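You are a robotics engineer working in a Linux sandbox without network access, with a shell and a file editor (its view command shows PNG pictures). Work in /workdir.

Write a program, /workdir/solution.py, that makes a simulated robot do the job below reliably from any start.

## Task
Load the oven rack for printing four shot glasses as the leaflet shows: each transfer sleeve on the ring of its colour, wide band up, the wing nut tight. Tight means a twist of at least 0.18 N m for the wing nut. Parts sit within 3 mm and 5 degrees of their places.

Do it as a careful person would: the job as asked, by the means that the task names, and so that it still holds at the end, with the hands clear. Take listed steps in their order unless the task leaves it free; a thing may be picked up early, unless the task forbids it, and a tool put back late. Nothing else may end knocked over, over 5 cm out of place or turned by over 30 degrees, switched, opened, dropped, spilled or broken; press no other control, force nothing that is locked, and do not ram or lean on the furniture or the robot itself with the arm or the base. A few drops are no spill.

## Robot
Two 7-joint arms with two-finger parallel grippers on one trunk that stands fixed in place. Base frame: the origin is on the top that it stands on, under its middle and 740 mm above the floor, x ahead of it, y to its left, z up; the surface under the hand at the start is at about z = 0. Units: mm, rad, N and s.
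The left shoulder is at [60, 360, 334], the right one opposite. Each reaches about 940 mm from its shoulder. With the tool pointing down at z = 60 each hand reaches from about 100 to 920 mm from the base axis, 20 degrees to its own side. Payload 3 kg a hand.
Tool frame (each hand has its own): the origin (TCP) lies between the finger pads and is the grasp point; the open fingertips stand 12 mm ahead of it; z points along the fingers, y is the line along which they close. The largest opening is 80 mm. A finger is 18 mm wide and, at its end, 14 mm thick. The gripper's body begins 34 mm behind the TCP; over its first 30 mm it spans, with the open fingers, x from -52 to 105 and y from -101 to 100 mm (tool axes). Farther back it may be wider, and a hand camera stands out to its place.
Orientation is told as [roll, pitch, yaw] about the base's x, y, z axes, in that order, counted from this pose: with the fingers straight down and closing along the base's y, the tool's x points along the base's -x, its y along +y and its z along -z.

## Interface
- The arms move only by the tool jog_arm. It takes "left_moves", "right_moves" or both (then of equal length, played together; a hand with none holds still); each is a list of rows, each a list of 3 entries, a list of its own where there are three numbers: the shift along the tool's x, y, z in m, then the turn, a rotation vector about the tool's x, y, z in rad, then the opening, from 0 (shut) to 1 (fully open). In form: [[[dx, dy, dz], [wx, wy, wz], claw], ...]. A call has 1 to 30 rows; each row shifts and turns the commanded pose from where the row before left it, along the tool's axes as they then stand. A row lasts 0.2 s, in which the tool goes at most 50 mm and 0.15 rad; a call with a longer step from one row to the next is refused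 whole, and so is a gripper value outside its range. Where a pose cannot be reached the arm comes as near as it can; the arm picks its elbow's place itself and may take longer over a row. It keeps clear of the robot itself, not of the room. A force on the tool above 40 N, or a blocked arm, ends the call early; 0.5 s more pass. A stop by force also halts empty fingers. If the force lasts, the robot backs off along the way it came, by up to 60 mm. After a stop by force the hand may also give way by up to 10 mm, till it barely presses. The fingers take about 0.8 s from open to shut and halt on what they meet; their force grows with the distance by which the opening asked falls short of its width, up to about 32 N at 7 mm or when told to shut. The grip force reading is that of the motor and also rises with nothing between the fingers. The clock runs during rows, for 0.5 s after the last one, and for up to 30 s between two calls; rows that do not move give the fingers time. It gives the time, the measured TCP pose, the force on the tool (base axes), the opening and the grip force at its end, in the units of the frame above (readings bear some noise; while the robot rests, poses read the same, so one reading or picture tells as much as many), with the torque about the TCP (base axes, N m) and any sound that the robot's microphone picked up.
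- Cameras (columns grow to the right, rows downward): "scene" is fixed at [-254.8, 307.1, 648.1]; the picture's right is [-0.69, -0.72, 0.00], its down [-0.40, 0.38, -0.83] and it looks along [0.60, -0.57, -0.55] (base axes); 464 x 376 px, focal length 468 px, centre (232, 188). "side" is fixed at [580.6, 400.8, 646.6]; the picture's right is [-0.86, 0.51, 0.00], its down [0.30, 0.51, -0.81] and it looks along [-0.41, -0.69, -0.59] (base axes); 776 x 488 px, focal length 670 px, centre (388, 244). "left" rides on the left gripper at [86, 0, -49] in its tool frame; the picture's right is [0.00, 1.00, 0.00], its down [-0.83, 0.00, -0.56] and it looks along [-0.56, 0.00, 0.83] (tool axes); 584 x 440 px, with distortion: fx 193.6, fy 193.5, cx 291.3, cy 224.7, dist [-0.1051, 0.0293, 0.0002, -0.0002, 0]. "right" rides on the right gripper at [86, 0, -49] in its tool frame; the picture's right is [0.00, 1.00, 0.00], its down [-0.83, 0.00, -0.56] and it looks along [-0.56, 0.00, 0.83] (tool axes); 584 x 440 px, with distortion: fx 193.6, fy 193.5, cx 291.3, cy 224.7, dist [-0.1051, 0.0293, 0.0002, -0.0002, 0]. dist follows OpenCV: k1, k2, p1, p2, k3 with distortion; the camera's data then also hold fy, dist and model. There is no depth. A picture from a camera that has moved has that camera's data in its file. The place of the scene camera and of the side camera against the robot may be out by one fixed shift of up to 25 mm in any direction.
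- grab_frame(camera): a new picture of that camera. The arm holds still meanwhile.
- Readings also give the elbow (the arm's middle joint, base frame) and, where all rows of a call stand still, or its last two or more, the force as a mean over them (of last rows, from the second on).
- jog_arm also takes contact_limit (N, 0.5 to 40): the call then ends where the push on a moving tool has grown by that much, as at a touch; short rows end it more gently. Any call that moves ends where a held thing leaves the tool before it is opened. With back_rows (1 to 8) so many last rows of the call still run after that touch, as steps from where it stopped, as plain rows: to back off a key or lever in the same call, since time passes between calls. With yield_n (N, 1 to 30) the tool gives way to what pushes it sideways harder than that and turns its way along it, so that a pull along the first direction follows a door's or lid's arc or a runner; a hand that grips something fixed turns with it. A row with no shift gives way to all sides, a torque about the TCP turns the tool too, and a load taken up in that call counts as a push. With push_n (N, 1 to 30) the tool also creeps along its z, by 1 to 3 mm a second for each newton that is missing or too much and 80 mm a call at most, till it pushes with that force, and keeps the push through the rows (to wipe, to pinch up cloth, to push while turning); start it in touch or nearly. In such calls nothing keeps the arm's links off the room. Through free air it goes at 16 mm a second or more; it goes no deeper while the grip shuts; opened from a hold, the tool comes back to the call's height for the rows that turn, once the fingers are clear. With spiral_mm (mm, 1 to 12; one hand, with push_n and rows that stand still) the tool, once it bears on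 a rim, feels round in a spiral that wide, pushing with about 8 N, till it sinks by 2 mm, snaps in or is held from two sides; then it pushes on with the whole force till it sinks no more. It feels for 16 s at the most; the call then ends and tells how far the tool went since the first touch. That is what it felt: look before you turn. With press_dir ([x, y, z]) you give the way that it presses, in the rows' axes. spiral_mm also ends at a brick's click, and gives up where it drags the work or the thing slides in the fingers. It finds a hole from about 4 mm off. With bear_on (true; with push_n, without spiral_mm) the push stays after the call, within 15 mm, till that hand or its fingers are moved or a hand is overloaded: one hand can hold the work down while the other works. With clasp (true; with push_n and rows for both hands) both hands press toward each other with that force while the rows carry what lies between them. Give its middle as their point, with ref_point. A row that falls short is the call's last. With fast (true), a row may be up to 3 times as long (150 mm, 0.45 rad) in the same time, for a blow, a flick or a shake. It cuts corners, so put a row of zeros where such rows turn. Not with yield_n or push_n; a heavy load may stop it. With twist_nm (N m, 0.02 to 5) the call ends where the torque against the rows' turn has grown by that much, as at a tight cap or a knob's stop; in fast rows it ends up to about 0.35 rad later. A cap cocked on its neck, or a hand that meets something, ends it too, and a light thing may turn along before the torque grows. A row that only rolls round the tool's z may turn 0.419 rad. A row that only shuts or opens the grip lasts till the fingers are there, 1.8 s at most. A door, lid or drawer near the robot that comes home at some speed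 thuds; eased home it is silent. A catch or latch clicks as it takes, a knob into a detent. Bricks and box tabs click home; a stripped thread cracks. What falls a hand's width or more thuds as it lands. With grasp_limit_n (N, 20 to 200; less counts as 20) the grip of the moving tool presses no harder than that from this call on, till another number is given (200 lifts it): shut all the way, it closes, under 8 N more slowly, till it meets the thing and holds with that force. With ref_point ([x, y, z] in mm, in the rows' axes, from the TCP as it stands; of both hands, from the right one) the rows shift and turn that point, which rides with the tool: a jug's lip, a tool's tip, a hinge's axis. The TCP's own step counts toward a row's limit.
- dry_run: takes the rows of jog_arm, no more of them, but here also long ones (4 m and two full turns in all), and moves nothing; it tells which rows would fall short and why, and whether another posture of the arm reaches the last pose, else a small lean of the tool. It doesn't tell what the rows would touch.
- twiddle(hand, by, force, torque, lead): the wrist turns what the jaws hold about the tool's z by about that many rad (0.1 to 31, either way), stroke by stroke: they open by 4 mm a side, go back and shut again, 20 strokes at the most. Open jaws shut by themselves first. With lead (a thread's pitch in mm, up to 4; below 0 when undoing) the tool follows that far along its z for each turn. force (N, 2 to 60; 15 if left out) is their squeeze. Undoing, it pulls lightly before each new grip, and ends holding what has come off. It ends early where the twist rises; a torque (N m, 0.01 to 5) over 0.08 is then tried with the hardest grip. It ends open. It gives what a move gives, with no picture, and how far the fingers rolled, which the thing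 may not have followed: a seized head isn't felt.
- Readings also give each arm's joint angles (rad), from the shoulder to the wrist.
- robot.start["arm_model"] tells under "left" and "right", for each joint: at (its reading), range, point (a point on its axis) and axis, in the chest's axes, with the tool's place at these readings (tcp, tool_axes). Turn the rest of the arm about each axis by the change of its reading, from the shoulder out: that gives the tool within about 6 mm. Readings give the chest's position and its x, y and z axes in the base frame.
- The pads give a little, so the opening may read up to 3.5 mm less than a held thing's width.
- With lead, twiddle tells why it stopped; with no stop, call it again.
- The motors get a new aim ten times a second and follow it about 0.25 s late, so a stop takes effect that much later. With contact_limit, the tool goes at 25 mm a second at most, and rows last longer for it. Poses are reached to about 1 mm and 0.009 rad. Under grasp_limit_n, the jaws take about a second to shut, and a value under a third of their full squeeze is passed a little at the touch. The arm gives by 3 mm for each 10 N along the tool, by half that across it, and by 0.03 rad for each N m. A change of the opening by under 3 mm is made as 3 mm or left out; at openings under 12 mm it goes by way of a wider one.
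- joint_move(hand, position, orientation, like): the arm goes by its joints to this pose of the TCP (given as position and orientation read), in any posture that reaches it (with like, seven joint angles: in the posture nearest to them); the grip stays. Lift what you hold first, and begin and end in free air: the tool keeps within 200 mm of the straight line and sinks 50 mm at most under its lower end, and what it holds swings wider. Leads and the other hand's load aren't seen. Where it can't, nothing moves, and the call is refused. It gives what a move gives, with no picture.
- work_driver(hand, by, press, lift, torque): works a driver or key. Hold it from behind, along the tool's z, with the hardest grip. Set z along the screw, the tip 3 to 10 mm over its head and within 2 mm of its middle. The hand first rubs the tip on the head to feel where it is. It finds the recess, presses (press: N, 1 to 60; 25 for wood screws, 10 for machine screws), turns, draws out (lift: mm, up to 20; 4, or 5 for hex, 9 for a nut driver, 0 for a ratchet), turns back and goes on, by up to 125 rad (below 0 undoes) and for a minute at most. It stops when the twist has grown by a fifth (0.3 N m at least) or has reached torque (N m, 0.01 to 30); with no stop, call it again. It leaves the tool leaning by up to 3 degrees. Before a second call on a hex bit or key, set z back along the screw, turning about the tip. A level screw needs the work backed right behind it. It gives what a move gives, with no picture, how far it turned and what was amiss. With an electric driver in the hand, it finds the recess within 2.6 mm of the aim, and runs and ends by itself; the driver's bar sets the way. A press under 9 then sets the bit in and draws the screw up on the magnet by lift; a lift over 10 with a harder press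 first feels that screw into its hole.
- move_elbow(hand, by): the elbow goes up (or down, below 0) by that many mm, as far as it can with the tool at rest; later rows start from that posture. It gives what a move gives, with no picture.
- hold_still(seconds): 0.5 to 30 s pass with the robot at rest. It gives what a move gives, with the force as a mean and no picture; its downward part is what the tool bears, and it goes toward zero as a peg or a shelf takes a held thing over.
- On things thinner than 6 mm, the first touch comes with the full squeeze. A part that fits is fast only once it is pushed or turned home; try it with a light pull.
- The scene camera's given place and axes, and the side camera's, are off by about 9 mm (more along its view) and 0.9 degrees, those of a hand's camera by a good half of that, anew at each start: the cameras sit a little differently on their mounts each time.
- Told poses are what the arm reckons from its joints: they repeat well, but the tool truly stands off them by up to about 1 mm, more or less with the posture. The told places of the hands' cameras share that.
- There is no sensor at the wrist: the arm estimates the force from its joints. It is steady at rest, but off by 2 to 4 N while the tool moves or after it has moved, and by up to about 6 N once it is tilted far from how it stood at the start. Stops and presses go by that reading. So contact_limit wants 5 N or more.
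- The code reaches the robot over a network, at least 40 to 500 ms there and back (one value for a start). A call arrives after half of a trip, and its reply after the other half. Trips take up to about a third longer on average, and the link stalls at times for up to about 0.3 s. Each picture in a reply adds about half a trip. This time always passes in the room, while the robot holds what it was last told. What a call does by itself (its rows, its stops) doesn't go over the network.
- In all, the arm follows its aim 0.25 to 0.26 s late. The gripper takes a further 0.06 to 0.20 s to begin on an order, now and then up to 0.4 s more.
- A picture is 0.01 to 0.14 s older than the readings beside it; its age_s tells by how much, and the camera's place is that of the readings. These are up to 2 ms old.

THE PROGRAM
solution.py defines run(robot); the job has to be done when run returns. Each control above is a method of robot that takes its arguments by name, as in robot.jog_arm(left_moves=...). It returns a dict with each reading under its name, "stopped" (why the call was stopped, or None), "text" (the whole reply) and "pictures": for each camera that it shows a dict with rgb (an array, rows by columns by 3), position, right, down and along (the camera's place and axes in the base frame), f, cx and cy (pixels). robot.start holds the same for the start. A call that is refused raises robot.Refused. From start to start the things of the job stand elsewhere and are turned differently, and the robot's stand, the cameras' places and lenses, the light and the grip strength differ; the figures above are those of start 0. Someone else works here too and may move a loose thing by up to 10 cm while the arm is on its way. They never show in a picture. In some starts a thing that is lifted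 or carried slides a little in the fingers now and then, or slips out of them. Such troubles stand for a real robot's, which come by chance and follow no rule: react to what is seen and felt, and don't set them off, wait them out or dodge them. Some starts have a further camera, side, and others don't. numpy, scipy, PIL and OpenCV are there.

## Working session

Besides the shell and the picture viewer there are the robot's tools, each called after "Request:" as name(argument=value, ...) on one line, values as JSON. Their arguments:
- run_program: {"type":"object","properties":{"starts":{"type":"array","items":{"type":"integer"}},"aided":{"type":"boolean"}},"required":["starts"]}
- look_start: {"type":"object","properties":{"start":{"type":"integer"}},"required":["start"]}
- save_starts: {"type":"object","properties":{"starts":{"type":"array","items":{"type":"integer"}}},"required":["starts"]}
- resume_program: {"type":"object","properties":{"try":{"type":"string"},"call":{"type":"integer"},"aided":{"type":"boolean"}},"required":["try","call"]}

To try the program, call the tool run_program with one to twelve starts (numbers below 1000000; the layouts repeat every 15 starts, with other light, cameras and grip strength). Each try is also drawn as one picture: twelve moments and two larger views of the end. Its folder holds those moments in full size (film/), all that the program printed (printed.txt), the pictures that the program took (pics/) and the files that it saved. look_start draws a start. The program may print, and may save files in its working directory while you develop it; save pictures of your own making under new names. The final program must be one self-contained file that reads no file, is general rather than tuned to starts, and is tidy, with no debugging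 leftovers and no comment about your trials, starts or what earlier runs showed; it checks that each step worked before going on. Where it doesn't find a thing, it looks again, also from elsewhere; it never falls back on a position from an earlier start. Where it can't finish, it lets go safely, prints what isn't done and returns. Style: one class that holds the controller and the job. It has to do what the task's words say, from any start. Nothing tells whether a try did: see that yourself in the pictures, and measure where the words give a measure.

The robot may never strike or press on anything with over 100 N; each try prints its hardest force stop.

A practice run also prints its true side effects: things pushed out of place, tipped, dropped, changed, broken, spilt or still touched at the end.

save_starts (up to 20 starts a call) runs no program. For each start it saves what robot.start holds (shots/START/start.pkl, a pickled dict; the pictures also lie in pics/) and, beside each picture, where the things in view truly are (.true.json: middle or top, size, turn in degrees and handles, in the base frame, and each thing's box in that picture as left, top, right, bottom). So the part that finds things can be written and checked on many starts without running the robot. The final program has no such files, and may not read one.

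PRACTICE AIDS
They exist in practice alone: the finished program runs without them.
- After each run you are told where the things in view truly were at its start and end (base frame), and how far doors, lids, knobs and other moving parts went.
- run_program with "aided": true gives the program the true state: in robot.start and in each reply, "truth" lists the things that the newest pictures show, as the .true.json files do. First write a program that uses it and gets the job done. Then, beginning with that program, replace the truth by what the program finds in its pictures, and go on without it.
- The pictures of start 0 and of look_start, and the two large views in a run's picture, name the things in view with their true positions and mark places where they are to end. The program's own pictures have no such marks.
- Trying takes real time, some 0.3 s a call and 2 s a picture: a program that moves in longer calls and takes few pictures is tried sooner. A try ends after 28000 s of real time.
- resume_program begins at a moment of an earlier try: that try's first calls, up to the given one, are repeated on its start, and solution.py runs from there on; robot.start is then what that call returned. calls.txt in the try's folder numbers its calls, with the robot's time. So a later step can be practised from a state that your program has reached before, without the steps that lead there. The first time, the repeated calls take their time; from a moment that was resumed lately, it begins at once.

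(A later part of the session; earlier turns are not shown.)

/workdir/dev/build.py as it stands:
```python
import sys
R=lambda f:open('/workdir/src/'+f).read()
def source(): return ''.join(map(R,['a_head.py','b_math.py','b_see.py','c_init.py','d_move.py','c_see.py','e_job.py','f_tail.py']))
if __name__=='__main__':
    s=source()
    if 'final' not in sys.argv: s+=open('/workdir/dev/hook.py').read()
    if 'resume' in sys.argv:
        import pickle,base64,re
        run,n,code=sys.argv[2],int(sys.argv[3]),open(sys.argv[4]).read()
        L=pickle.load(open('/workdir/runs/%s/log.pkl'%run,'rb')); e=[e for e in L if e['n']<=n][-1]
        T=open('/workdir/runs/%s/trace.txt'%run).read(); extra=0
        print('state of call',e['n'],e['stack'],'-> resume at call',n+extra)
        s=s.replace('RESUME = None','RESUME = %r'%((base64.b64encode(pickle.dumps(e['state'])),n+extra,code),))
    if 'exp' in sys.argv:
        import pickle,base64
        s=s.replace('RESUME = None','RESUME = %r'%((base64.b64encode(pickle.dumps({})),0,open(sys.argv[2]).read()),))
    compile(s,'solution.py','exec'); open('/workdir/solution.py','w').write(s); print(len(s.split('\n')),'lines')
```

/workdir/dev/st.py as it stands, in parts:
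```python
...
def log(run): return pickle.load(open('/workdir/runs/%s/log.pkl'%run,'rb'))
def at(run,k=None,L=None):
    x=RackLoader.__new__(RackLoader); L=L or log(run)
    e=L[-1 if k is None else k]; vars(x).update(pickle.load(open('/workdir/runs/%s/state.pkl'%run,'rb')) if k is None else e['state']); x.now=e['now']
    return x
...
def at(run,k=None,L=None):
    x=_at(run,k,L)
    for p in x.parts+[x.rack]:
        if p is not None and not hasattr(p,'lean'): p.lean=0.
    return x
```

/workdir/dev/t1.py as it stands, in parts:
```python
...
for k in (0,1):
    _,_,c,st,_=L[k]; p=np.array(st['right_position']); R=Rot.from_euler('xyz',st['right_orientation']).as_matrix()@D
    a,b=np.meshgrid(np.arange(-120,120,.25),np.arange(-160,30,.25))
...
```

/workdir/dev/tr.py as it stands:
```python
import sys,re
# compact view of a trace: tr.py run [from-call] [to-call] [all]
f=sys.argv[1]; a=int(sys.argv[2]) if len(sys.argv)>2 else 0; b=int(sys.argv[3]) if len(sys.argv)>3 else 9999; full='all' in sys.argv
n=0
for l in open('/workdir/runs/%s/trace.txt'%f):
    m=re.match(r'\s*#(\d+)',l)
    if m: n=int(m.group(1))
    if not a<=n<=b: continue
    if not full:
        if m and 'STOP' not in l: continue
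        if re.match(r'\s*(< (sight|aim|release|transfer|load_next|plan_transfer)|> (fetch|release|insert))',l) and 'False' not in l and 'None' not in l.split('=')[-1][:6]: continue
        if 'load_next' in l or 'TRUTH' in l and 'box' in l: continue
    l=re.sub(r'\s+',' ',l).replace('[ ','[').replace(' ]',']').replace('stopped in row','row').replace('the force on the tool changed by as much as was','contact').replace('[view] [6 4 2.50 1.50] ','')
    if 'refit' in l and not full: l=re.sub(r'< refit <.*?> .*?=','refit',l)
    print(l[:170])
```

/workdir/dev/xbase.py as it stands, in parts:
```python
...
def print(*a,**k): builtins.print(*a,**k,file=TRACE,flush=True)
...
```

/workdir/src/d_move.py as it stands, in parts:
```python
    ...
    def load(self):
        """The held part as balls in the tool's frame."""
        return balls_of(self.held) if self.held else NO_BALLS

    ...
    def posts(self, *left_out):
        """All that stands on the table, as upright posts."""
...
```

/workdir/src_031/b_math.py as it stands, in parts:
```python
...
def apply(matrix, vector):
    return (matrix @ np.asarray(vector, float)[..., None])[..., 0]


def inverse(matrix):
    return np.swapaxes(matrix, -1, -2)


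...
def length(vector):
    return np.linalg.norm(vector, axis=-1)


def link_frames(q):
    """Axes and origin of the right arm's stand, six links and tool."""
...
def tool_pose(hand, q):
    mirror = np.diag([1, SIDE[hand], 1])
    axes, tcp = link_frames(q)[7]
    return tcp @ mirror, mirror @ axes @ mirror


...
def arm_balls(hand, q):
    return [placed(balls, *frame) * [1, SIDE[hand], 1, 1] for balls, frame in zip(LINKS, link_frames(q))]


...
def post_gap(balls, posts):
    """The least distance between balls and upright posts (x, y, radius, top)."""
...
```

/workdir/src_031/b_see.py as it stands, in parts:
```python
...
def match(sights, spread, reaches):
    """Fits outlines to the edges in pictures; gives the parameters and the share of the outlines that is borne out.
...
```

```bash
cd /workdir && python dev/tr.py 032_start41 36 60 all | cut -c1-230; grep -c "leant on" runs/032_*/trace.txt
```

```text
 #36 joint r t83 [472.6, -62.6, 238.0] [-8, -3, 26] F [0.3, -0.8, -1.4] Tz 0.07 w 36.8 31.8 q [-1.2, 0.0, 1.8, 2.3, -0.2, 0.8, 0.4] 
 #37 joint r t85 [237.5, -137.8, 225.5] [-31, 29, 55] F [0.5, 0.4, -2.6] Tz 0.0 w 36.8 31.9 q [-1.1, 0.4, 2.3, 2.7, -0.6, 1.5, 0.5] 
 #38 joint r t87 [278.7, -310.6, 179.3] [0, 42, 46] F [-0.8, -1.1, -0.8] Tz 0.0 w 36.8 31.6 q [-1.6, 0.6, 2.0, 2.8, -0.6, 1.5, 0.2] 
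 > insert orange -1.82 
 #39 pic [12] 
 TRUTH white shot glass [276.0, -313.0, 145.0] yaw 147.0 tilt 4 [103.0, 186.0] 
 < measure_held view = [0.56 [-1.13 0.35 -0.34 0.21 -0.73 0.]] 
 < refit <rack [292.2 -383.63 0.] y1> = <rack [289.01 -384.21 -0.33] y-1 q0.17> 
 < aim orange = None 
 < insert = False 
 #40 jog_a r t89 [279.2, -308.9, 178.3] [-1, 43, 45] F [-0.6, -1.3, -0.9] Tz 0.09 w 36.8 32.2 
 #41 jog_a r t90 [279.2, -308.9, 178.2] [-1, 43, 45] F [-0.8, -1.5, -2.1] Tz 0.13 w 36.8 31.6 
 < deliver = False (12s) 
 > deliver <glass [430.93 -510.07 0.] y0 q0.66> <glass [430.93 -510.07 0.] y0 q0.66> {yaw=2.62 pitch=0.73 ease=1.16 hover=[429.01 -510.33 105.]} 0.00 
 #42 joint r t93 [414.3, 58.3, 330.7] [28, 30, -21] F [-0.3, -1.1, -1.3] Tz 0.08 w 36.8 32.2 q [-1.2, 0.2, 1.9, 2.3, 0.6, 0.8, 0.8] 
 REFUSED joint_move [535.9009760714318, -272.57342405458115, 507.80487674528723] it found no way there; nothing moved 
 REFUSED joint_move [531.702509127315, -127.77043520995838, 333.0199255994586] it found no way there; nothing moved 
 #43 joint r t96 [484.1, -33.6, 307.0] [13, 37, -45] F [0.8, -1.3, -0.9] Tz 0.08 w 36.8 32.2 q [-1.2, 0.1, 1.6, 2.2, 0.7, 1.0, 0.9] 
 #44 joint r t97 [531.2, -128.2, 333.4] [3, 40, -66] F [0.1, -1.1, -2.4] Tz 0.12 w 36.8 32.4 q [-1.1, -0.1, 1.3, 2.2, 0.9, 1.3, 1.0] 
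 #45 joint r t99 [535.4, -272.8, 508.1] [2, 46, -90] F [-0.5, 0.0, -1.3] Tz 0.02 w 36.8 32.2 q [-1.1, -0.4, 0.8, 2.0, 1.1, 1.7, 1.2] 
 #46 joint r t102 [502.4, -523.8, 281.0] [23, -15, -107] F [0.2, 1.7, -1.9] Tz -0.1 w 36.8 31.8 q [-1.4, -0.7, 1.2, 2.6, 0.8, 0.5, 1.0] 
 #47 joint r t106 [425.8, -508.8, 178.5] [0, 42, 150] F [0.7, 1.4, -2.5] Tz 0.03 w 36.8 31.8 q [-1.5, -0.9, 1.6, 2.8, 2.3, 0.4, 1.8] 
 #48 pic [13] 
 TRUTH white shot glass [434.0, -513.0, 136.0] yaw -108.0 tilt 11 [93.0, 180.0] 
 < measure_held view = [0.36 [0.71 -0.82 -0.3 0.59 1.85 0.]] 
 #49 jog_a r t108 [427.4, -509.3, 98.8] [-1, 41, 149] F [1.7, 0.7, -0.5] Tz 0.09 w 36.8 31.9 
 #50 jog_a r t110 [428.0, -509.7, 85.2] [-2, 41, 149] F [1.6, 1.5, 0.5] Tz -0.06 w 36.8 31.8 {'contact_limit': 6} STOP row 2 (right hand): contact asked; the commanded po
 < stand [430.93 -510.07 0.] 0.00 = False 
 #51 jog_a r t111 [427.0, -509.3, 110.0] [-2, 41, 149] F [-0.2, 0.2, -2.1] Tz 0.1 w 36.8 32.0 
 #52 jog_a r t113 [425.3, -509.6, 178.1] [-1, 41, 149] F [0.9, 0.7, -2.4] Tz -0.16 w 36.8 32.1 
 < deliver = False (12s) 
> withdraw 
 #53 jog_a r t118 [425.9, -510.1, 85.1] [-2, 41, 149] F [0.7, -0.4, 0.5] Tz 0.07 w 36.8 32.0 {'contact_limit': 6} STOP row 6 (right hand): contact asked; the commanded po
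 #54 jog_a r t119 [426.3, -509.1, 85.2] [-2, 41, 149] F [0.2, -0.2, -0.5] Tz 0.07 w 53.6 0.1 
 #55 jog_a r t124 [425.3, -509.3, 178.7] [-2, 41, 149] F [0.4, 1.6, -0.5] Tz -0.1 w 53.6 0.0 {'contact_limit': 15} 
 #56 joint r t129 [301.5, -360.5, 563.7] [0, 26, 0] F [1.0, -0.7, -0.9] Tz 0.0 w 53.6 0.0 q [-0.0, -0.6, 0.0, 2.0, 0.0, 2.2, -0.0] 
< withdraw = None (5s) 
END real 137 s, robot 129 s, 56 calls, 14 pics 
runs/032_start39/trace.txt:0
runs/032_start40/trace.txt:0
runs/032_start41/trace.txt:0
runs/032_start42/trace.txt:0
runs/032_start43/trace.txt:0
runs/032_start44/trace.txt:0
runs/032_start45/trace.txt:3
runs/032_start47/trace.txt:0
```

```bash
cd /workdir && python dev/tr.py 032_start41 17 36 all | cut -c1-230; grep "leant on" runs/032_start45/trace.txt | sed 's/  */ /g' | cut -c1-330; ls runs/032_start41 runs/032_start41/pics | head -40
```

```text
 #17 pic [6] 
 < views_from [8] = [7] (10s) 
 < spot_rack [7] = <rack [295. -383.5 0.] y0> 
 < calibrate <rack [295. -383.5 0.] y0> [7] = True 
 < find_rack [7] = True 
 #18 joint r t26 [351.9, -383.7, 144.5] [0, 30, 0] F [-1.0, -1.4, 0.0] Tz 0.01 w 80.0 0.1 q [-0.8, -0.1, 0.7, 2.7, 0.0, 1.1, -0.1] 
 #19 pic [7] 
 #20 joint r t28 [341.8, -304.9, 167.5] [0, 40, 55] F [0.5, -0.6, -0.3] Tz 0.04 w 80.0 0.1 q [-0.6, -0.2, 1.0, 2.7, -0.2, 1.2, -0.5] 
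 #21 pic [8] 
 < views_from [[30 -40 260 -45 40] [90 0 250 0 52] [10 0 230 0 30] [30 50 260 55 40]] [292.24 -383.61 0.] = [view view] (3s) 
 < calibrate <rack [292.24 -383.61 0.] y1> [9] = True 
 < spot_parts [9] sleeve 4 = [<sleeve:green [441.99 -623.83 0.] y-0 q0.64> <sleeve:pink [98.83 -583.61 -0.] y-0 q0.62> <sleeve:blue [289.6 -604.21 0.] y-0 q0.61> <sleeve:
 < spot_parts [9] wrap 4 = [<wrap [147.83 -267.57 0.] y0 q0.67> <wrap [232.46 -191.25 0.] y-0 q0.67> <wrap [320.4 -173.75 0.] y0 q0.61> <wrap [303.39 -248.4 0.] y0 q0.57>
 < spot_parts [9] cross 1 = [<cross [423.42 -224.3 0.] y48 q0.80>] (5s) 
 < spot_parts [9] nut 1 = [<nut [442.65 -449.4 -0.] y143 q0.62>] (8s) 
 < spot_parts [9] glass 4 = [<glass [429.01 -510.31 -0.] y0 q0.66> <glass [340.14 -525.7 0.] y0 q0.64> <glass [246.51 -514.44 0.] y-0 q0.64> <glass [129.26 -489.97 0.] y0
 < find_wall [9] = -691.00 
 < map_clutter [7] = arr(493, 4) (49s) 
< survey = None (92s) 
 < plan_rack_shift = None 
 > plan_next glass [orange pink blue green] 
 < plan_transfer <glass [429.01 -510.33 -0.] y0 q0.66> <glass [248.48 -341.36 8.] y1 @orange> = {sort={height=80.00 radius=19.00 hold=70.00 opening=54.00 width=37.30 entr
 < plan_next = [<glass [429.01 -510.33 -0.] y0 q0.66> <glass [248.48 -341.36 8.] y1 @orange> {sort={height=80.00 radius=19.00 hold=70.00 opening=54.00 width=37.30 entry=3
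 > transfer <glass [429.01 -510.33 -0.] y0 q0.66> <glass [248.48 -341.36 8.] y1 @orange> {sort={height=80.00 radius=19.00 hold=70.00 opening=54.00 width=37.30 entry=38.00
 > fetch <glass [429.01 -510.33 -0.] y0 q0.66> {sort={height=80.00 radius=19.00 hold=70.00 opening=54.00 width=37.30 entry=38.00 seat=8.00 aside=0.00 squeeze=0.00 release
 #22 joint r t58 [425.9, -509.0, 178.6] [0, 42, 150] F [1.5, -0.2, -1.9] Tz 0.07 w 80.0 0.1 q [-1.5, -0.9, 1.6, 2.8, 2.3, 0.4, 1.8] 
 #23 jog_a r t59 [426.0, -508.7, 178.6] [0, 42, 150] F [1.8, -0.1, -1.6] Tz 0.06 w 54.0 0.1 
 #24 pic [9] 
 < refit <glass [429.01 -510.33 -0.] y0 q0.66> = <glass [430.23 -509.93 -0.] y0 q0.73> 
 < sight <glass [430.23 -509.93 -0.] y0 q0.66> = True 
 #25 jog_a r t62 [427.4, -508.1, 98.4] [0, 42, 150] F [0.9, 1.0, -1.8] Tz -0.04 w 54.0 0.2 
 #26 pic [10] 
 < refit <glass [430.23 -509.93 -0.] y0 q0.66> = <glass [430.93 -510.07 0.] y0 q0.69> 
 < sight <glass [430.93 -510.07 0.] y0 q0.66> = True 
 #27 jog_a r t63 [427.4, -508.2, 96.4] [0, 42, 150] F [0.2, 1.3, -1.7] Tz 0.03 w 54.0 0.1 
 #28 jog_a r t65 [428.7, -508.4, 73.6] [0, 42, 150] F [0.1, 1.0, -1.0] Tz 0.01 w 54.0 0.1 {'contact_limit': 7} 
 #29 jog_a r t67 [428.6, -508.4, 73.7] [0, 42, 150] F [0.4, 1.2, -0.8] Tz 0.0 w 37.2 32.4 
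 #30 jog_a r t68 [428.2, -508.1, 98.4] [0, 42, 150] F [-0.4, 0.7, -1.4] Tz 0.01 w 37.2 32.0 
 #31 jog_a r t70 [427.0, -508.5, 178.8] [0, 42, 150] F [0.6, 1.4, -2.3] Tz -0.04 w 37.2 32.0 
 #32 pic [11] 
 TRUTH white shot glass [429.0, -510.0, 145.0] yaw -111.0 tilt 1 [105.0, 185.0] 
 < measure_held view = [0.55 [0.08 -0.77 0.6 0.26 -0.16 -0.]] 
 < fetch = True (11s) 
 > deliver <glass [430.93 -510.07 0.] y0 q0.66> <glass [248.48 -341.36 8.] y1 @orange> {yaw=0.80 pitch=0.73 ease=0.87 hover=[276.29 -312.61 105.]} -1.82 
 #33 joint r t73 [419.9, -474.5, 218.7] [-3, 42, 146] F [0.5, 1.0, -1.2] Tz -0.02 w 37.2 32.1 q [-1.1, -0.5, 1.2, 2.8, 2.3, 0.1, 1.6] 
 #34 joint r t77 [464.2, -260.6, 193.5] [28, 5, -102] F [0.0, -0.8, -1.9] Tz 0.17 w 36.8 31.5 q [-0.9, -0.6, 1.4, 2.8, 1.5, 0.2, 1.1] 
 #35 joint r t78 [485.5, -168.5, 192.5] [22, 31, -96] F [1.5, 0.8, -0.6] Tz 0.18 w 36.8 32.0 q [-0.7, -0.2, 1.3, 2.6, 1.8, 0.3, 0.6] 
 #36 joint r t83 [472.6, -62.6, 238.0] [-8, -3, 26] F [0.3, -0.8, -1.4] Tz 0.07 w 36.8 31.8 q [-1.2, 0.0, 1.8, 2.3, -0.2, 0.8, 0.4] 
 #228 jog_a r t273 [164.7, -493.4, 75.6] [-2, 76, 13] F [-2.0, -2.3, -1.5] Tz -0.19 w 55.6 0.1 {'contact_limit': 7} STOP stopped in row 2 (right hand): the arm was blocked (forearm on something outside); the commanded pose is now the measured one {'the right forearm leant on something, up to 43 N': '', 'hardest press of base, tr
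 #229 jog_a r t274 [164.6, -493.4, 75.5] [-2, 76, 13] F [-2.1, -2.4, -1.4] Tz -0.2 w 55.6 0.0 {'the right forearm leant on something, up to 11 N': '', 'hardest press of base, trunk or arm so far': '43 N'}
 #230 jog_a r t275 [164.6, -494.2, 92.1] [0, 76, 15] F [-1.5, -1.0, -2.2] Tz -0.2 w 55.6 0.1 {'the right forearm leant on something, up to 5 N': '', 'hardest press of base, trunk or arm so far': '43 N'}
runs/032_start41:
calls.txt
film
film.png
log.pkl
pics
printed.txt
solution.py
state.pkl
trace.txt

runs/032_start41/pics:
000_left.json
000_left.png
000_right.json
000_right.png
000_scene.json
000_scene.png
000_side.json
000_side.png
006_right.json
006_right.png
008_right.json
008_right.png
011_right.json
011_right.png
013_right.json
013_right.png
015_right.json
015_right.png
018_right.json
018_right.png
020_right.json
020_right.png
023_right.json
023_right.png
025_right.json
025_right.png
029_right.json
029_right.png
```

```bash
cd /workdir && python dev/tr.py 032_start45 215 262 all | cut -c1-200 | grep -v "refit\|sight\|pic "; cat > tmp/t22.py <<'E'
exec(open('/workdir/dev/st.py').read())
run,a,b=sys.argv[1],int(sys.argv[2]),int(sys.argv[3])
L=log(run)
for k,e in enumerate(L):
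    if a<=e['n']<=b:
        x=at(run,k,L); q=np.array(x.now['right_joint angles']); print(k,e['n'],q,x.wall, x.leeway)
        for i,b_ in list(enumerate(arm_balls('right',q)))[3:]: print(i,'ymin',(b_[:,1]-b_[:,3]).min().round(),'zmin',(b_[:,2]-b_[:,3]).min().round(),'x',(b_[:,0]-b_[:,3]).min().round(),(b_[:,0]+b_[:,3]).max().round(), post_gap(b_,x.posts()).round())
E
python tmp/t22.py 032_start45 220 228
```

```text
 < measure_held view = [0.66 [0.03 0.07 0.46 0.05 -0.13 -0.]] 
 < aim blue = [296.53 -219.8 8.35] (3s) 
 #216 jog_a r t250 [299.7, -218.6, 149.5] [-1, 34, 31] F [0.6, -0.3, 0.3] Tz -0.1 w 41.3 7.0 {'contact_limit': 6} 
 #217 jog_a r t254 [300.0, -217.9, 74.5] [0, 34, 31] F [0.7, -1.0, -0.2] Tz -0.08 w 41.6 9.6 {'contact_limit': 6} STOP row 4 (right hand): contact asked; the commanded po
 < insert = True (16s) 
 #218 jog_a r t255 [300.1, -217.9, 74.4] [0, 34, 31] F [0.6, -1.0, -0.2] Tz -0.07 w 55.6 0.1 
 #219 jog_a r t257 [298.6, -217.7, 161.2] [-1, 34, 31] F [-0.2, -1.1, -0.5] Tz 0.03 w 55.6 0.0 
 #220 jog_a r t258 [334.2, -197.6, 184.1] [-1, 34, 31] F [0.0, -2.0, -0.1] Tz -0.21 w 55.6 0.0 
 TRUTH wave transfer sleeve [297.0, -219.0, 45.0] yaw -36.0 tilt 0 [8.0, 82.0] 
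 < deliver = True (19s) 
 < transfer = True (25s) 
 < load_next sleeve [pink blue] = True (26s) 
 > plan_next sleeve [pink] 
 < plan_transfer <sleeve:pink [158.89 -494.57 -0.] y-0 q0.57> <sleeve [212.89 -308.1 8.35] y2 @pink> = None 
 > relay <sleeve:pink [158.89 -494.57 -0.] y-0 q0.57> <sleeve [212.89 -308.1 8.35] y2 @pink> 0 
 < free_spots <sleeve:pink [158.89 -494.57 -0.] y-0 q0.57> = [12] 
 < access <sleeve:pink [158.89 -494.57 -0.] y-0 q0.57> [12] arr(499, 4) = 1.42 
 < plan_transfer <sleeve:pink [158.89 -494.57 -0.] y-0 q0.57> <sleeve [445. -310. 0.] y7> = {sort={height=74.00 radius=20.50 hold=66.00 opening=56.00 width=41.00 entry=88
 < plan_transfer <sleeve [445. -310. 0.] y7> <sleeve [212.89 -308.1 8.35] y2 @pink> <sleeve:pink [158.89 -494.57 -0.] y-0 q0.57> = {sort={height=74.00 radius=20.50 hold=6
 < relay = [<sleeve [445. -310. 0.] y7> {sort={height=74.00 radius=20.50 hold=66.00 opening=56.00 width=41.00 entry=88.00 seat=8.00 aside=0.00 squeeze=39.50 release=8.00 
 < plan_next = [<sleeve:pink [158.89 -494.57 -0.] y-0 q0.57> <sleeve [445. -310. 0.] y7> {sort={height=74.00 radius=20.50 hold=66.00 opening=56.00 width=41.00 entry=88.00
 > transfer <sleeve:pink [158.89 -494.57 -0.] y-0 q0.57> <sleeve [445. -310. 0.] y7> {sort={height=74.00 radius=20.50 hold=66.00 opening=56.00 width=41.00 entry=88.00 sea
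 > fetch <sleeve:pink [158.89 -494.57 -0.] y-0 q0.57> {sort={height=74.00 radius=20.50 hold=66.00 opening=56.00 width=41.00 entry=88.00 seat=8.00 aside=0.00 squeeze=39.50
 #222 joint r t268 [202.3, -483.2, 171.8] [0, 76, 15] F [-1.6, -0.5, -2.5] Tz 0.0 w 55.6 0.1 q [-0.7, 0.1, 0.5, 2.7, -0.5, 1.7, -0.1] 
 #223 jog_a r t269 [202.5, -483.3, 171.9] [0, 76, 15] F [-2.0, -0.5, -2.5] Tz 0.03 w 55.6 0.0 
 #225 jog_a r t271 [162.4, -491.6, 92.8] [-1, 76, 14] F [-1.1, -1.0, -1.1] Tz -0.27 w 55.6 0.0 
 #227 jog_a r t272 [162.8, -492.4, 88.8] [0, 76, 15] F [-3.2, -1.0, -0.8] Tz -0.33 w 55.6 0.0 
 #228 jog_a r t273 [164.7, -493.4, 75.6] [-2, 76, 13] F [-2.0, -2.3, -1.5] Tz -0.19 w 55.6 0.1 {'contact_limit': 7} STOP row 2 (right hand): the arm was blocked (forearm 
 #229 jog_a r t274 [164.6, -493.4, 75.5] [-2, 76, 13] F [-2.1, -2.4, -1.4] Tz -0.2 w 55.6 0.0 {'the right forearm leant on something, up to 11 N': '', 'hardest press of b
 #230 jog_a r t275 [164.6, -494.2, 92.1] [0, 76, 15] F [-1.5, -1.0, -2.2] Tz -0.2 w 55.6 0.1 {'the right forearm leant on something, up to 5 N': '', 'hardest press of bas
 #231 jog_a r t277 [202.2, -482.4, 172.0] [0, 76, 15] F [-3.2, -1.8, -2.3] Tz -0.15 w 55.6 0.1 {'hardest press of base, trunk or arm so far': '43 N'} 
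 < fetch = False (6s) 
 #232 jog_a r t277 [202.2, -482.6, 172.1] [0, 76, 15] F [-2.9, -1.5, -2.3] Tz -0.15 w 55.6 0.1 {'hardest press of base, trunk or arm so far': '43 N'} 
 < transfer = False (7s) 
 < load_next sleeve [pink] = False (16s) 
 > survey sleeve 
 #233 joint r t279 [304.6, -381.9, 293.7] [14, 25, 43] F [0.0, -1.1, -1.0] Tz -0.09 w 55.6 0.1 q [-0.3, -0.6, 0.3, 2.7, 0.0, 1.5, -0.8] {'hardest press of base, trunk or 
 #234 joint r t281 [412.0, -429.9, 393.4] [0, 5, 0] F [0.0, 0.7, -1.3] Tz 0.02 w 55.6 0.0 q [-0.3, -0.6, 0.1, 2.4, 0.0, 1.4, -0.2] {'hardest press of base, trunk or arm s
 #236 joint r t282 [348.0, -339.5, 390.0] [0, 8, 0] F [0.4, -1.4, -0.8] Tz 0.03 w 55.6 0.1 q [-0.2, -0.8, 0.2, 2.6, 0.2, 1.5, -0.1] {'hardest press of base, trunk or arm 
 #238 joint r t284 [411.6, -250.9, 393.7] [0, 5, 0] F [-0.7, 0.9, -1.5] Tz -0.17 w 55.6 0.0 q [-0.1, -0.6, 0.3, 2.4, 0.2, 1.4, 0.1] {'hardest press of base, trunk or arm 
 #240 joint r t286 [366.2, -111.0, 386.2] [0, 10, 0] F [-0.3, -1.5, -0.7] Tz 0.08 w 55.6 0.1 q [-0.1, -0.5, 0.6, 2.3, 0.4, 1.4, 0.4] {'hardest press of base, trunk or arm
 #242 joint r t287 [268.2, -127.1, 331.2] [0, 34, 50] F [1.4, -1.3, 0.5] Tz 0.05 w 55.6 0.0 q [0.1, -0.4, 0.7, 2.4, 0.1, 1.7, -0.2] {'hardest press of base, trunk or arm 
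 #244 joint r t290 [333.5, -289.1, 331.4] [0, 34, 0] F [-0.7, 0.2, -1.2] Tz 0.1 w 55.6 0.1 q [-0.3, -0.5, 0.4, 2.5, 0.2, 1.7, 0.0] {'hardest press of base, trunk or arm s
 #246 joint r t291 [437.7, -369.4, 333.2] [0, 32, 0] F [-0.3, 0.8, -0.2] Tz -0.09 w 55.6 0.1 q [-0.7, -0.2, 0.6, 2.2, 0.1, 1.7, -0.1] {'hardest press of base, trunk or ar
 #248 joint r t294 [321.8, -466.7, 331.1] [0, 34, -23] F [-1.8, -0.8, -1.2] Tz -0.09 w 55.6 0.0 q [-0.7, -0.4, 0.3, 2.5, 0.1, 1.7, -0.1] {'hardest press of base, trunk or
 < views_from [8] = [8] (9s) 
 < calibrate <rack [254.71 -263.95 0.35] y2 q0.91> [8] = True 
 < find_rack [8] = True 
 #250 joint r t296 [310.5, -328.4, 167.2] [0, 40, -45] F [-1.7, 0.1, -0.2] Tz 0.03 w 55.6 0.1 q [-0.7, -0.3, 0.5, 2.8, 0.5, 1.2, 0.3] {'hardest press of base, trunk or ar
 #252 joint r t297 [315.8, -263.2, 145.3] [0, 30, 0] F [-0.6, -0.6, -0.6] Tz -0.07 w 55.6 0.1 q [-0.5, -0.2, 0.8, 2.8, 0.3, 1.1, 0.0] {'hardest press of base, trunk or ar
 #254 joint r t299 [305.5, -185.9, 167.6] [0, 40, 55] F [0.5, -3.6, -0.2] Tz -0.18 w 55.6 0.0 q [-0.7, -0.1, 1.4, 2.6, -0.1, 1.3, -0.3] {'hardest press of base, trunk or 
 < views_from [[30 -40 260 -45 40] [90 0 250 0 52] [10 0 230 0 30] [30 50 260 55 40]] [255.87 -263.97 0.35] = [view view view] (4s) 
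 < calibrate <rack [255.87 -263.97 0.35] y2> [11] = True 
 < spot_parts [11] sleeve 1 = [<sleeve:pink [158.64 -494.37 0.] y0 q0.61>] 
 < spot_parts [11] wrap 4 = [<wrap [105.14 -93.07 -0.] y0 q0.77> <wrap [223.23 -146.7 -0.] y0 q0.72> <wrap [274.48 -53.3 0.] y-0 q0.69> <wrap [298.72 -147.55 0.] y0 q0.64
 < spot_parts [11] cross 1 = [<cross [456.39 -108.31 -0.] y33 q0.82>] 
 < spot_parts [11] nut 1 = [<nut [368.99 -242.25 -0.] y162 q0.68>] 
 < find_wall [11] = -590.50 
 < map_clutter [8] = arr(371, 4) (24s) 
 < survey = None (46s) 
 > plan_next sleeve [pink] 
 < plan_transfer <sleeve:pink [158.57 -494.34 0.] y0 q0.61> <sleeve [213.04 -308.38 8.35] y2 @pink> = {sort={height=74.00 radius=20.50 hold=66.00 opening=56.00 width=41.0
 > relay <sleeve:pink [158.57 -494.34 0.] y0 q0.61> <sleeve [213.04 -308.38 8.35] y2 @pink> 0.15 
 < free_spots <sleeve:pink [158.57 -494.34 0.] y0 q0.61> = [12] 
 < access <sleeve:pink [158.57 -494.34 0.] y0 q0.61> [12] arr(468, 4) = 1.36 
 < plan_transfer <sleeve:pink [158.57 -494.34 0.] y0 q0.61> <sleeve [355. -445. 0.] y-16> = {sort={height=74.00 radius=20.50 hold=66.00 opening=56.00 width=41.00 entry=88
 < plan_transfer <sleeve [355. -445. 0.] y-16> <sleeve [213.04 -308.38 8.35] y2 @pink> <sleeve:pink [158.57 -494.34 0.] y0 q0.61> = {sort={height=74.00 radius=20.50 hold=
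 < relay = [<sleeve [355. -445. 0.] y-16> {sort={height=74.00 radius=20.50 hold=66.00 opening=56.00 width=41.00 entry=88.00 seat=8.00 aside=0.00 squeeze=39.50 release=8.0
 < plan_next = [<sleeve:pink [158.57 -494.34 0.] y0 q0.61> <sleeve [355. -445. 0.] y-16> {sort={height=74.00 radius=20.50 hold=66.00 opening=56.00 width=41.00 entry=88.00
 > transfer <sleeve:pink [158.57 -494.34 0.] y0 q0.61> <sleeve [355. -445. 0.] y-16> {sort={height=74.00 radius=20.50 hold=66.00 opening=56.00 width=41.00 entry=88.00 sea
 > fetch <sleeve:pink [158.57 -494.34 0.] y0 q0.61> {sort={height=74.00 radius=20.50 hold=66.00 opening=56.00 width=41.00 entry=88.00 seat=8.00 aside=0.00 squeeze=39.50 r
 #256 joint r t332 [201.7, -482.8, 172.4] [0, 76, 16] F [-1.8, -0.8, -2.5] Tz -0.13 w 55.6 0.0 q [-2.0, -0.3, 1.9, 2.7, -0.3, 1.5, -0.4] {'hardest press of base, trunk or
 #257 jog_a r t333 [201.7, -482.8, 172.3] [0, 76, 16] F [-1.9, -0.5, -2.3] Tz -0.13 w 55.6 0.1 {'hardest press of base, trunk or arm so far': '43 N'} 
 #259 jog_a r t335 [162.5, -492.4, 92.6] [0, 76, 15] F [-1.5, -1.6, -1.3] Tz -0.16 w 55.6 0.0 {'hardest press of base, trunk or arm so far': '43 N'} 
 #261 jog_a r t336 [164.2, -491.7, 89.0] [-1, 76, 14] F [-1.4, -1.4, -2.5] Tz -0.18 w 55.6 0.0 {'hardest press of base, trunk or arm so far': '43 N'} 
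 #262 jog_a r t337 [163.7, -491.9, 67.1] [-1, 76, 14] F [-1.2, -1.3, -2.0] Tz 0.01 w 55.6 0.1 {'contact_limit': 7} {'hardest press of base, trunk or arm so far': '43 N'} 
65 221 [-0.78 -0.31  1.33  2.54  0.24  1.29 -0.24] -590.5 0.0
3 ymin -366.0 zmin 502.0 x -46.0 90.0 447.0
4 ymin -351.0 zmin 545.0 x 11.0 243.0 436.0
5 ymin -241.0 zmin 342.0 x 147.0 391.0 268.0
6 ymin -205.0 zmin 289.0 x 310.0 502.0 184.0
7 ymin -270.0 zmin 196.0 x 280.0 448.0 132.0
66 224 [-0.69  0.11  0.48  2.7  -0.48  1.66 -0.11] -590.5 0.0
3 ymin -432.0 zmin 512.0 x 24.0 235.0 437.0
4 ymin -509.0 zmin 499.0 x 99.0 339.0 407.0
5 ymin -477.0 zmin 248.0 x 235.0 410.0 166.0
6 ymin -484.0 zmin 170.0 x 323.0 491.0 128.0
7 ymin -568.0 zmin 132.0 x 214.0 370.0 96.0
67 226 [-0.71  0.36  0.37  2.73 -0.64  1.46  0.07] -590.5 0.0
3 ymin -470.0 zmin 498.0 x 67.0 295.0 421.0
4 ymin -565.0 zmin 433.0 x 143.0 365.0 363.0
5 ymin -529.0 zmin 181.0 x 255.0 372.0 103.0
6 ymin -500.0 zmin 91.0 x 287.0 451.0 88.0
7 ymin -576.0 zmin 53.0 x 173.0 330.0 29.0
```

```bash
cd /workdir && cat > tmp/t23.py <<'E'
exec(open('/workdir/dev/st.py').read())
import glob,re,os
pairs=[]
for run in ['032_start%d'%k for k in (39,40,42,43,44,45,47)]:
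    L=log(run); calls={}
    for l in open('/workdir/runs/%s/trace.txt'%run):
        m=re.match(r'\s*#(\d+) (\w+)',l)
        if m: calls[int(m.group(1))]=(m.group(2),'STOP' in l)
    for a,b in zip(L,L[1:]):
        between=[calls[n] for n in range(a['n']+1,b['n'])]
        if len(between)==1 and between[0]==('jog_a',False) and a['state']['hand']=='right':
            qa,qb=np.array(a['now']['right_joint angles']),np.array(b['now']['right_joint angles'])
            if length(np.subtract(a['now']['right_position'],b['now']['right_position']))>40: pairs.append((qa,qb))
    del L
pickle.dump(pairs,open('/workdir/tmp/pairs.pkl','wb')); print(len(pairs))
E
python tmp/t23.py; cat > tmp/t24.py <<'E'
exec(open('/workdir/dev/st.py').read())
P=np.array(pickle.load(open('/workdir/tmp/pairs.pkl','rb'))); qa,qb=P[:,0],P[:,1]
def jac(q):
    F=link_frames(q); tcp=F[7][1]
    org=[F[0][1],F[0][1],F[0][1],F[4][1],F[5][1],F[5][1],tcp]
    ax=[F[j][0][...,:,2-j%2] for j in range(7)]
    return np.stack([np.concatenate([np.cross(a,tcp-o)/300,a],-1) for a,o in zip(ax,org)],-1)
def follow(qa,qb,W=np.ones(7),n=12):
    q=qa.copy(); ta,Ra=tool_pose('right',qa); tb,Rb=tool_pose('right',qb)
    for k in range(1,n+3):
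        s=min(k/n,1); t,R=tool_pose('right',q)
        Rg=Rotation.from_rotvec(Rotation.from_matrix(Rb@inverse(Ra)).as_rotvec()*s).as_matrix()@Ra
        e=np.concatenate([(ta+(tb-ta)*s-t)/300,Rotation.from_matrix(Rg@inverse(R)).as_rotvec()],-1)
        q=q+W*apply(np.linalg.pinv(jac(q)*W),e)
    return q
el=lambda q: link_frames(q)[4][1]
for name,W in (('q7',np.array([1,1,1,1,1,1,1e-3])),('min',np.ones(7))):
    q=follow(qa,qb,W); d=length(el(q)-el(qb)); print(name,np.percentile(d,[50,75,90,97,100]))
q=follow(qa,qb); N=np.linalg.svd(jac(qb))[2][:,-1]; r=((qb-q)*N).sum(1)
for k in np.argsort(-abs(r))[:25]: print(qa[k],qb[k]-qa[k],qb[k]-q[k],el(qb)[k]-el(q)[k])
E
python tmp/t24.py
```

```text
195
q7 [ 12.89  23.65  46.02  81.19 273.37]
min [ 1.45  2.95  3.9   5.1  26.43]
[-1.8  -1.52  1.55  2.89  0.95  1.4  -1.74] [-0.1   0.15  0.31  0.06  0.26 -0.26 -0.01] [-0.02  0.08 -0.01  0.01 -0.04 -0.07  0.02] [ 5.58 -6.01 25.12]
[-1.03 -0.41  1.7   2.67  2.42 -0.21  1.85] [-0.51 -0.46  0.5  -0.14  0.22  0.39 -0.01] [-0.03  0.03  0.01 -0.01  0.05 -0.02 -0.08] [ 8.51 -5.98  7.43]
[-0.81  0.67  1.92  2.8   2.68 -0.27 -0.58] [ 0.38 -0.14 -0.43  0.02 -0.21  0.28  0.13] [-0.01 -0.01  0.03  0.01 -0.06  0.01  0.08] [-4.98  1.56  3.45]
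[-1.47 -0.37  1.07  2.76 -0.28  0.85 -0.91] [-0.42  0.54  0.19 -0.02 -0.75  0.02  0.53] [ 0.04 -0.04 -0.03  0.    0.03 -0.03 -0.02] [ 6.1  10.89  2.76]
[-1.14 -0.3   1.18  2.7  -0.48  0.72 -1.04] [-0.85 -0.05  0.73  0.   -0.16 -0.28  0.13] [ 0.03 -0.02 -0.02  0.    0.04 -0.01 -0.03] [ 0.05  7.36 -2.33]
[-1.29  0.62  1.61  2.51  2.56 -0.29 -0.4 ] [ 0.54 -0.03 -0.64 -0.   -0.14  0.34  0.06] [ 0.01 -0.01 -0.    0.01 -0.03  0.01  0.04] [-0.92  3.62  2.28]
[-0.45 -0.72  1.21  2.8  -2.41 -0.3   0.26] [-0.34  0.22  0.43  0.01  0.08  0.33 -0.01] [-0.   -0.01  0.01 -0.01 -0.03 -0.01  0.04] [-2.31  2.97 -2.21]
[-2.11 -0.97  1.41  2.78 -2.58 -0.45  0.88] [-0.19  0.03  0.33  0.    0.21  0.2  -0.02] [ 0.   -0.01 -0.01  0.01  0.03 -0.   -0.04] [-0.04  1.16 -0.87]
[-1.61 -0.77  1.21  2.8  -2.56 -0.38  0.53] [-0.27  0.15  0.36  0.03  0.16  0.27 -0.06] [ 0.    0.   -0.01  0.01  0.02  0.   -0.03] [-0.75 -0.56  0.72]
[-1.09  0.94  1.54  2.51  2.6  -0.45 -0.89] [ 0.15  0.04 -0.26 -0.   -0.16  0.15  0.01] [-0.    0.    0.01  0.   -0.03 -0.    0.03] [-0.15 -0.93 -0.81]
[-1.28  0.59  1.67  2.55  2.46 -0.26 -0.21] [ 0.66 -0.09 -0.76 -0.01 -0.06  0.38  0.01] [ 0.01 -0.01 -0.01  0.   -0.02  0.01  0.03] [-1.09  3.4   1.72]
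[-1.19 -0.51  1.07  2.83  0.61  1.58 -0.09] [ 0.    0.15  0.14  0.12  0.1  -0.26  0.02] [ 0.02  0.02 -0.02  0.   -0.01 -0.01  0.01] [-0.21 -5.5   2.01]
[-0.67  0.81  1.81  2.8   2.64 -0.45 -0.88] [ 0.29 -0.08 -0.39  0.01 -0.19  0.25  0.05] [-0.    0.    0.01  0.   -0.02 -0.    0.03] [ 0.13 -0.6  -0.15]
[-2.01 -0.8   1.21  2.8  -2.32 -0.37  0.19] [-0.25  0.27  0.34  0.03  0.13  0.35 -0.07] [ 0.    0.01 -0.01  0.01  0.02  0.01 -0.03] [-1.78 -1.17  1.39]
[ 0.88  0.79 -1.94  2.81 -2.5  -0.37  0.47] [-0.27 -0.16  0.37  0.03  0.16  0.28 -0.05] [ 0.   -0.   -0.01  0.    0.02  0.   -0.03] [-0.84 -0.04  0.66]
[-1.35  0.56  1.67  2.56  2.44 -0.23 -0.13] [ 0.69 -0.07 -0.8  -0.02  0.02  0.37 -0.08] [-0.01  0.01  0.01 -0.    0.01 -0.01 -0.02] [ 0.71 -2.91 -1.32]
[-1.69  0.55  2.06  2.79 -0.58  1.49  0.15] [ 0.02 -0.1  -0.16  0.12 -0.11 -0.22  0.  ] [ 0.01  0.01 -0.01 -0.   -0.01  0.01  0.01] [ 1.19 -3.86 -1.81]
[-1.78  0.33  1.56  2.46 -0.7   1.31 -0.25] [ 0.22  0.09 -0.36  0.09 -0.21 -0.15  0.11] [ 0.01 -0.01 -0.01  0.    0.01 -0.01 -0.01] [1.38 3.62 1.67]
[-1.56 -0.11  2.29  2.51  2.11  0.06  1.1 ] [-0.06 -0.47  0.06 -0.06  0.37  0.38 -0.16] [-0.01  0.01  0.01 -0.    0.   -0.01 -0.01] [ 2.42 -2.07  1.25]
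[-1.84 -1.01  1.59  2.31  1.09  1.78 -0.1 ] [-0.04 -0.09  0.31  0.07  0.25 -0.19 -0.05] [-0.01  0.02  0.01  0.   -0.01 -0.01  0.  ] [ 0.83 -2.46  4.19]
[-1.22 -0.97  1.43  2.74  0.57  1.25 -1.16] [-0.17  0.09  0.29  0.1   0.15 -0.27 -0.02] [-0.    0.01 -0.    0.   -0.01 -0.01  0.01] [ 1.04 -2.66  3.5 ]
[-1.68  0.61  2.03  2.8  -0.65  1.53  0.15] [ 0.02 -0.1  -0.19  0.12 -0.14 -0.2   0.01] [ 0.01  0.01 -0.01 -0.   -0.01  0.01  0.01] [ 0.9  -3.37 -1.85]
[-1.75 -1.    1.49  2.8   0.59  0.92 -1.62] [-0.3   0.11  0.34  0.04  0.13 -0.32 -0.03] [-0.    0.01 -0.    0.   -0.01 -0.01  0.01] [-0.32 -2.15  2.6 ]
[-1.46 -0.35  1.29  2.56  0.15  1.26 -0.43] [ 0.1  -0.06 -0.09  0.15  0.05 -0.09 -0.06] [ 0.01  0.01 -0.01  0.   -0.01 -0.    0.01] [-0.57 -2.96  1.23]
[-1.54  0.43  1.63  2.49 -0.83  1.36 -0.24] [ 0.21  0.05 -0.36  0.07 -0.19 -0.16  0.09] [ 0.01 -0.01 -0.01  0.    0.01 -0.01 -0.01] [0.26 3.36 1.73]
```

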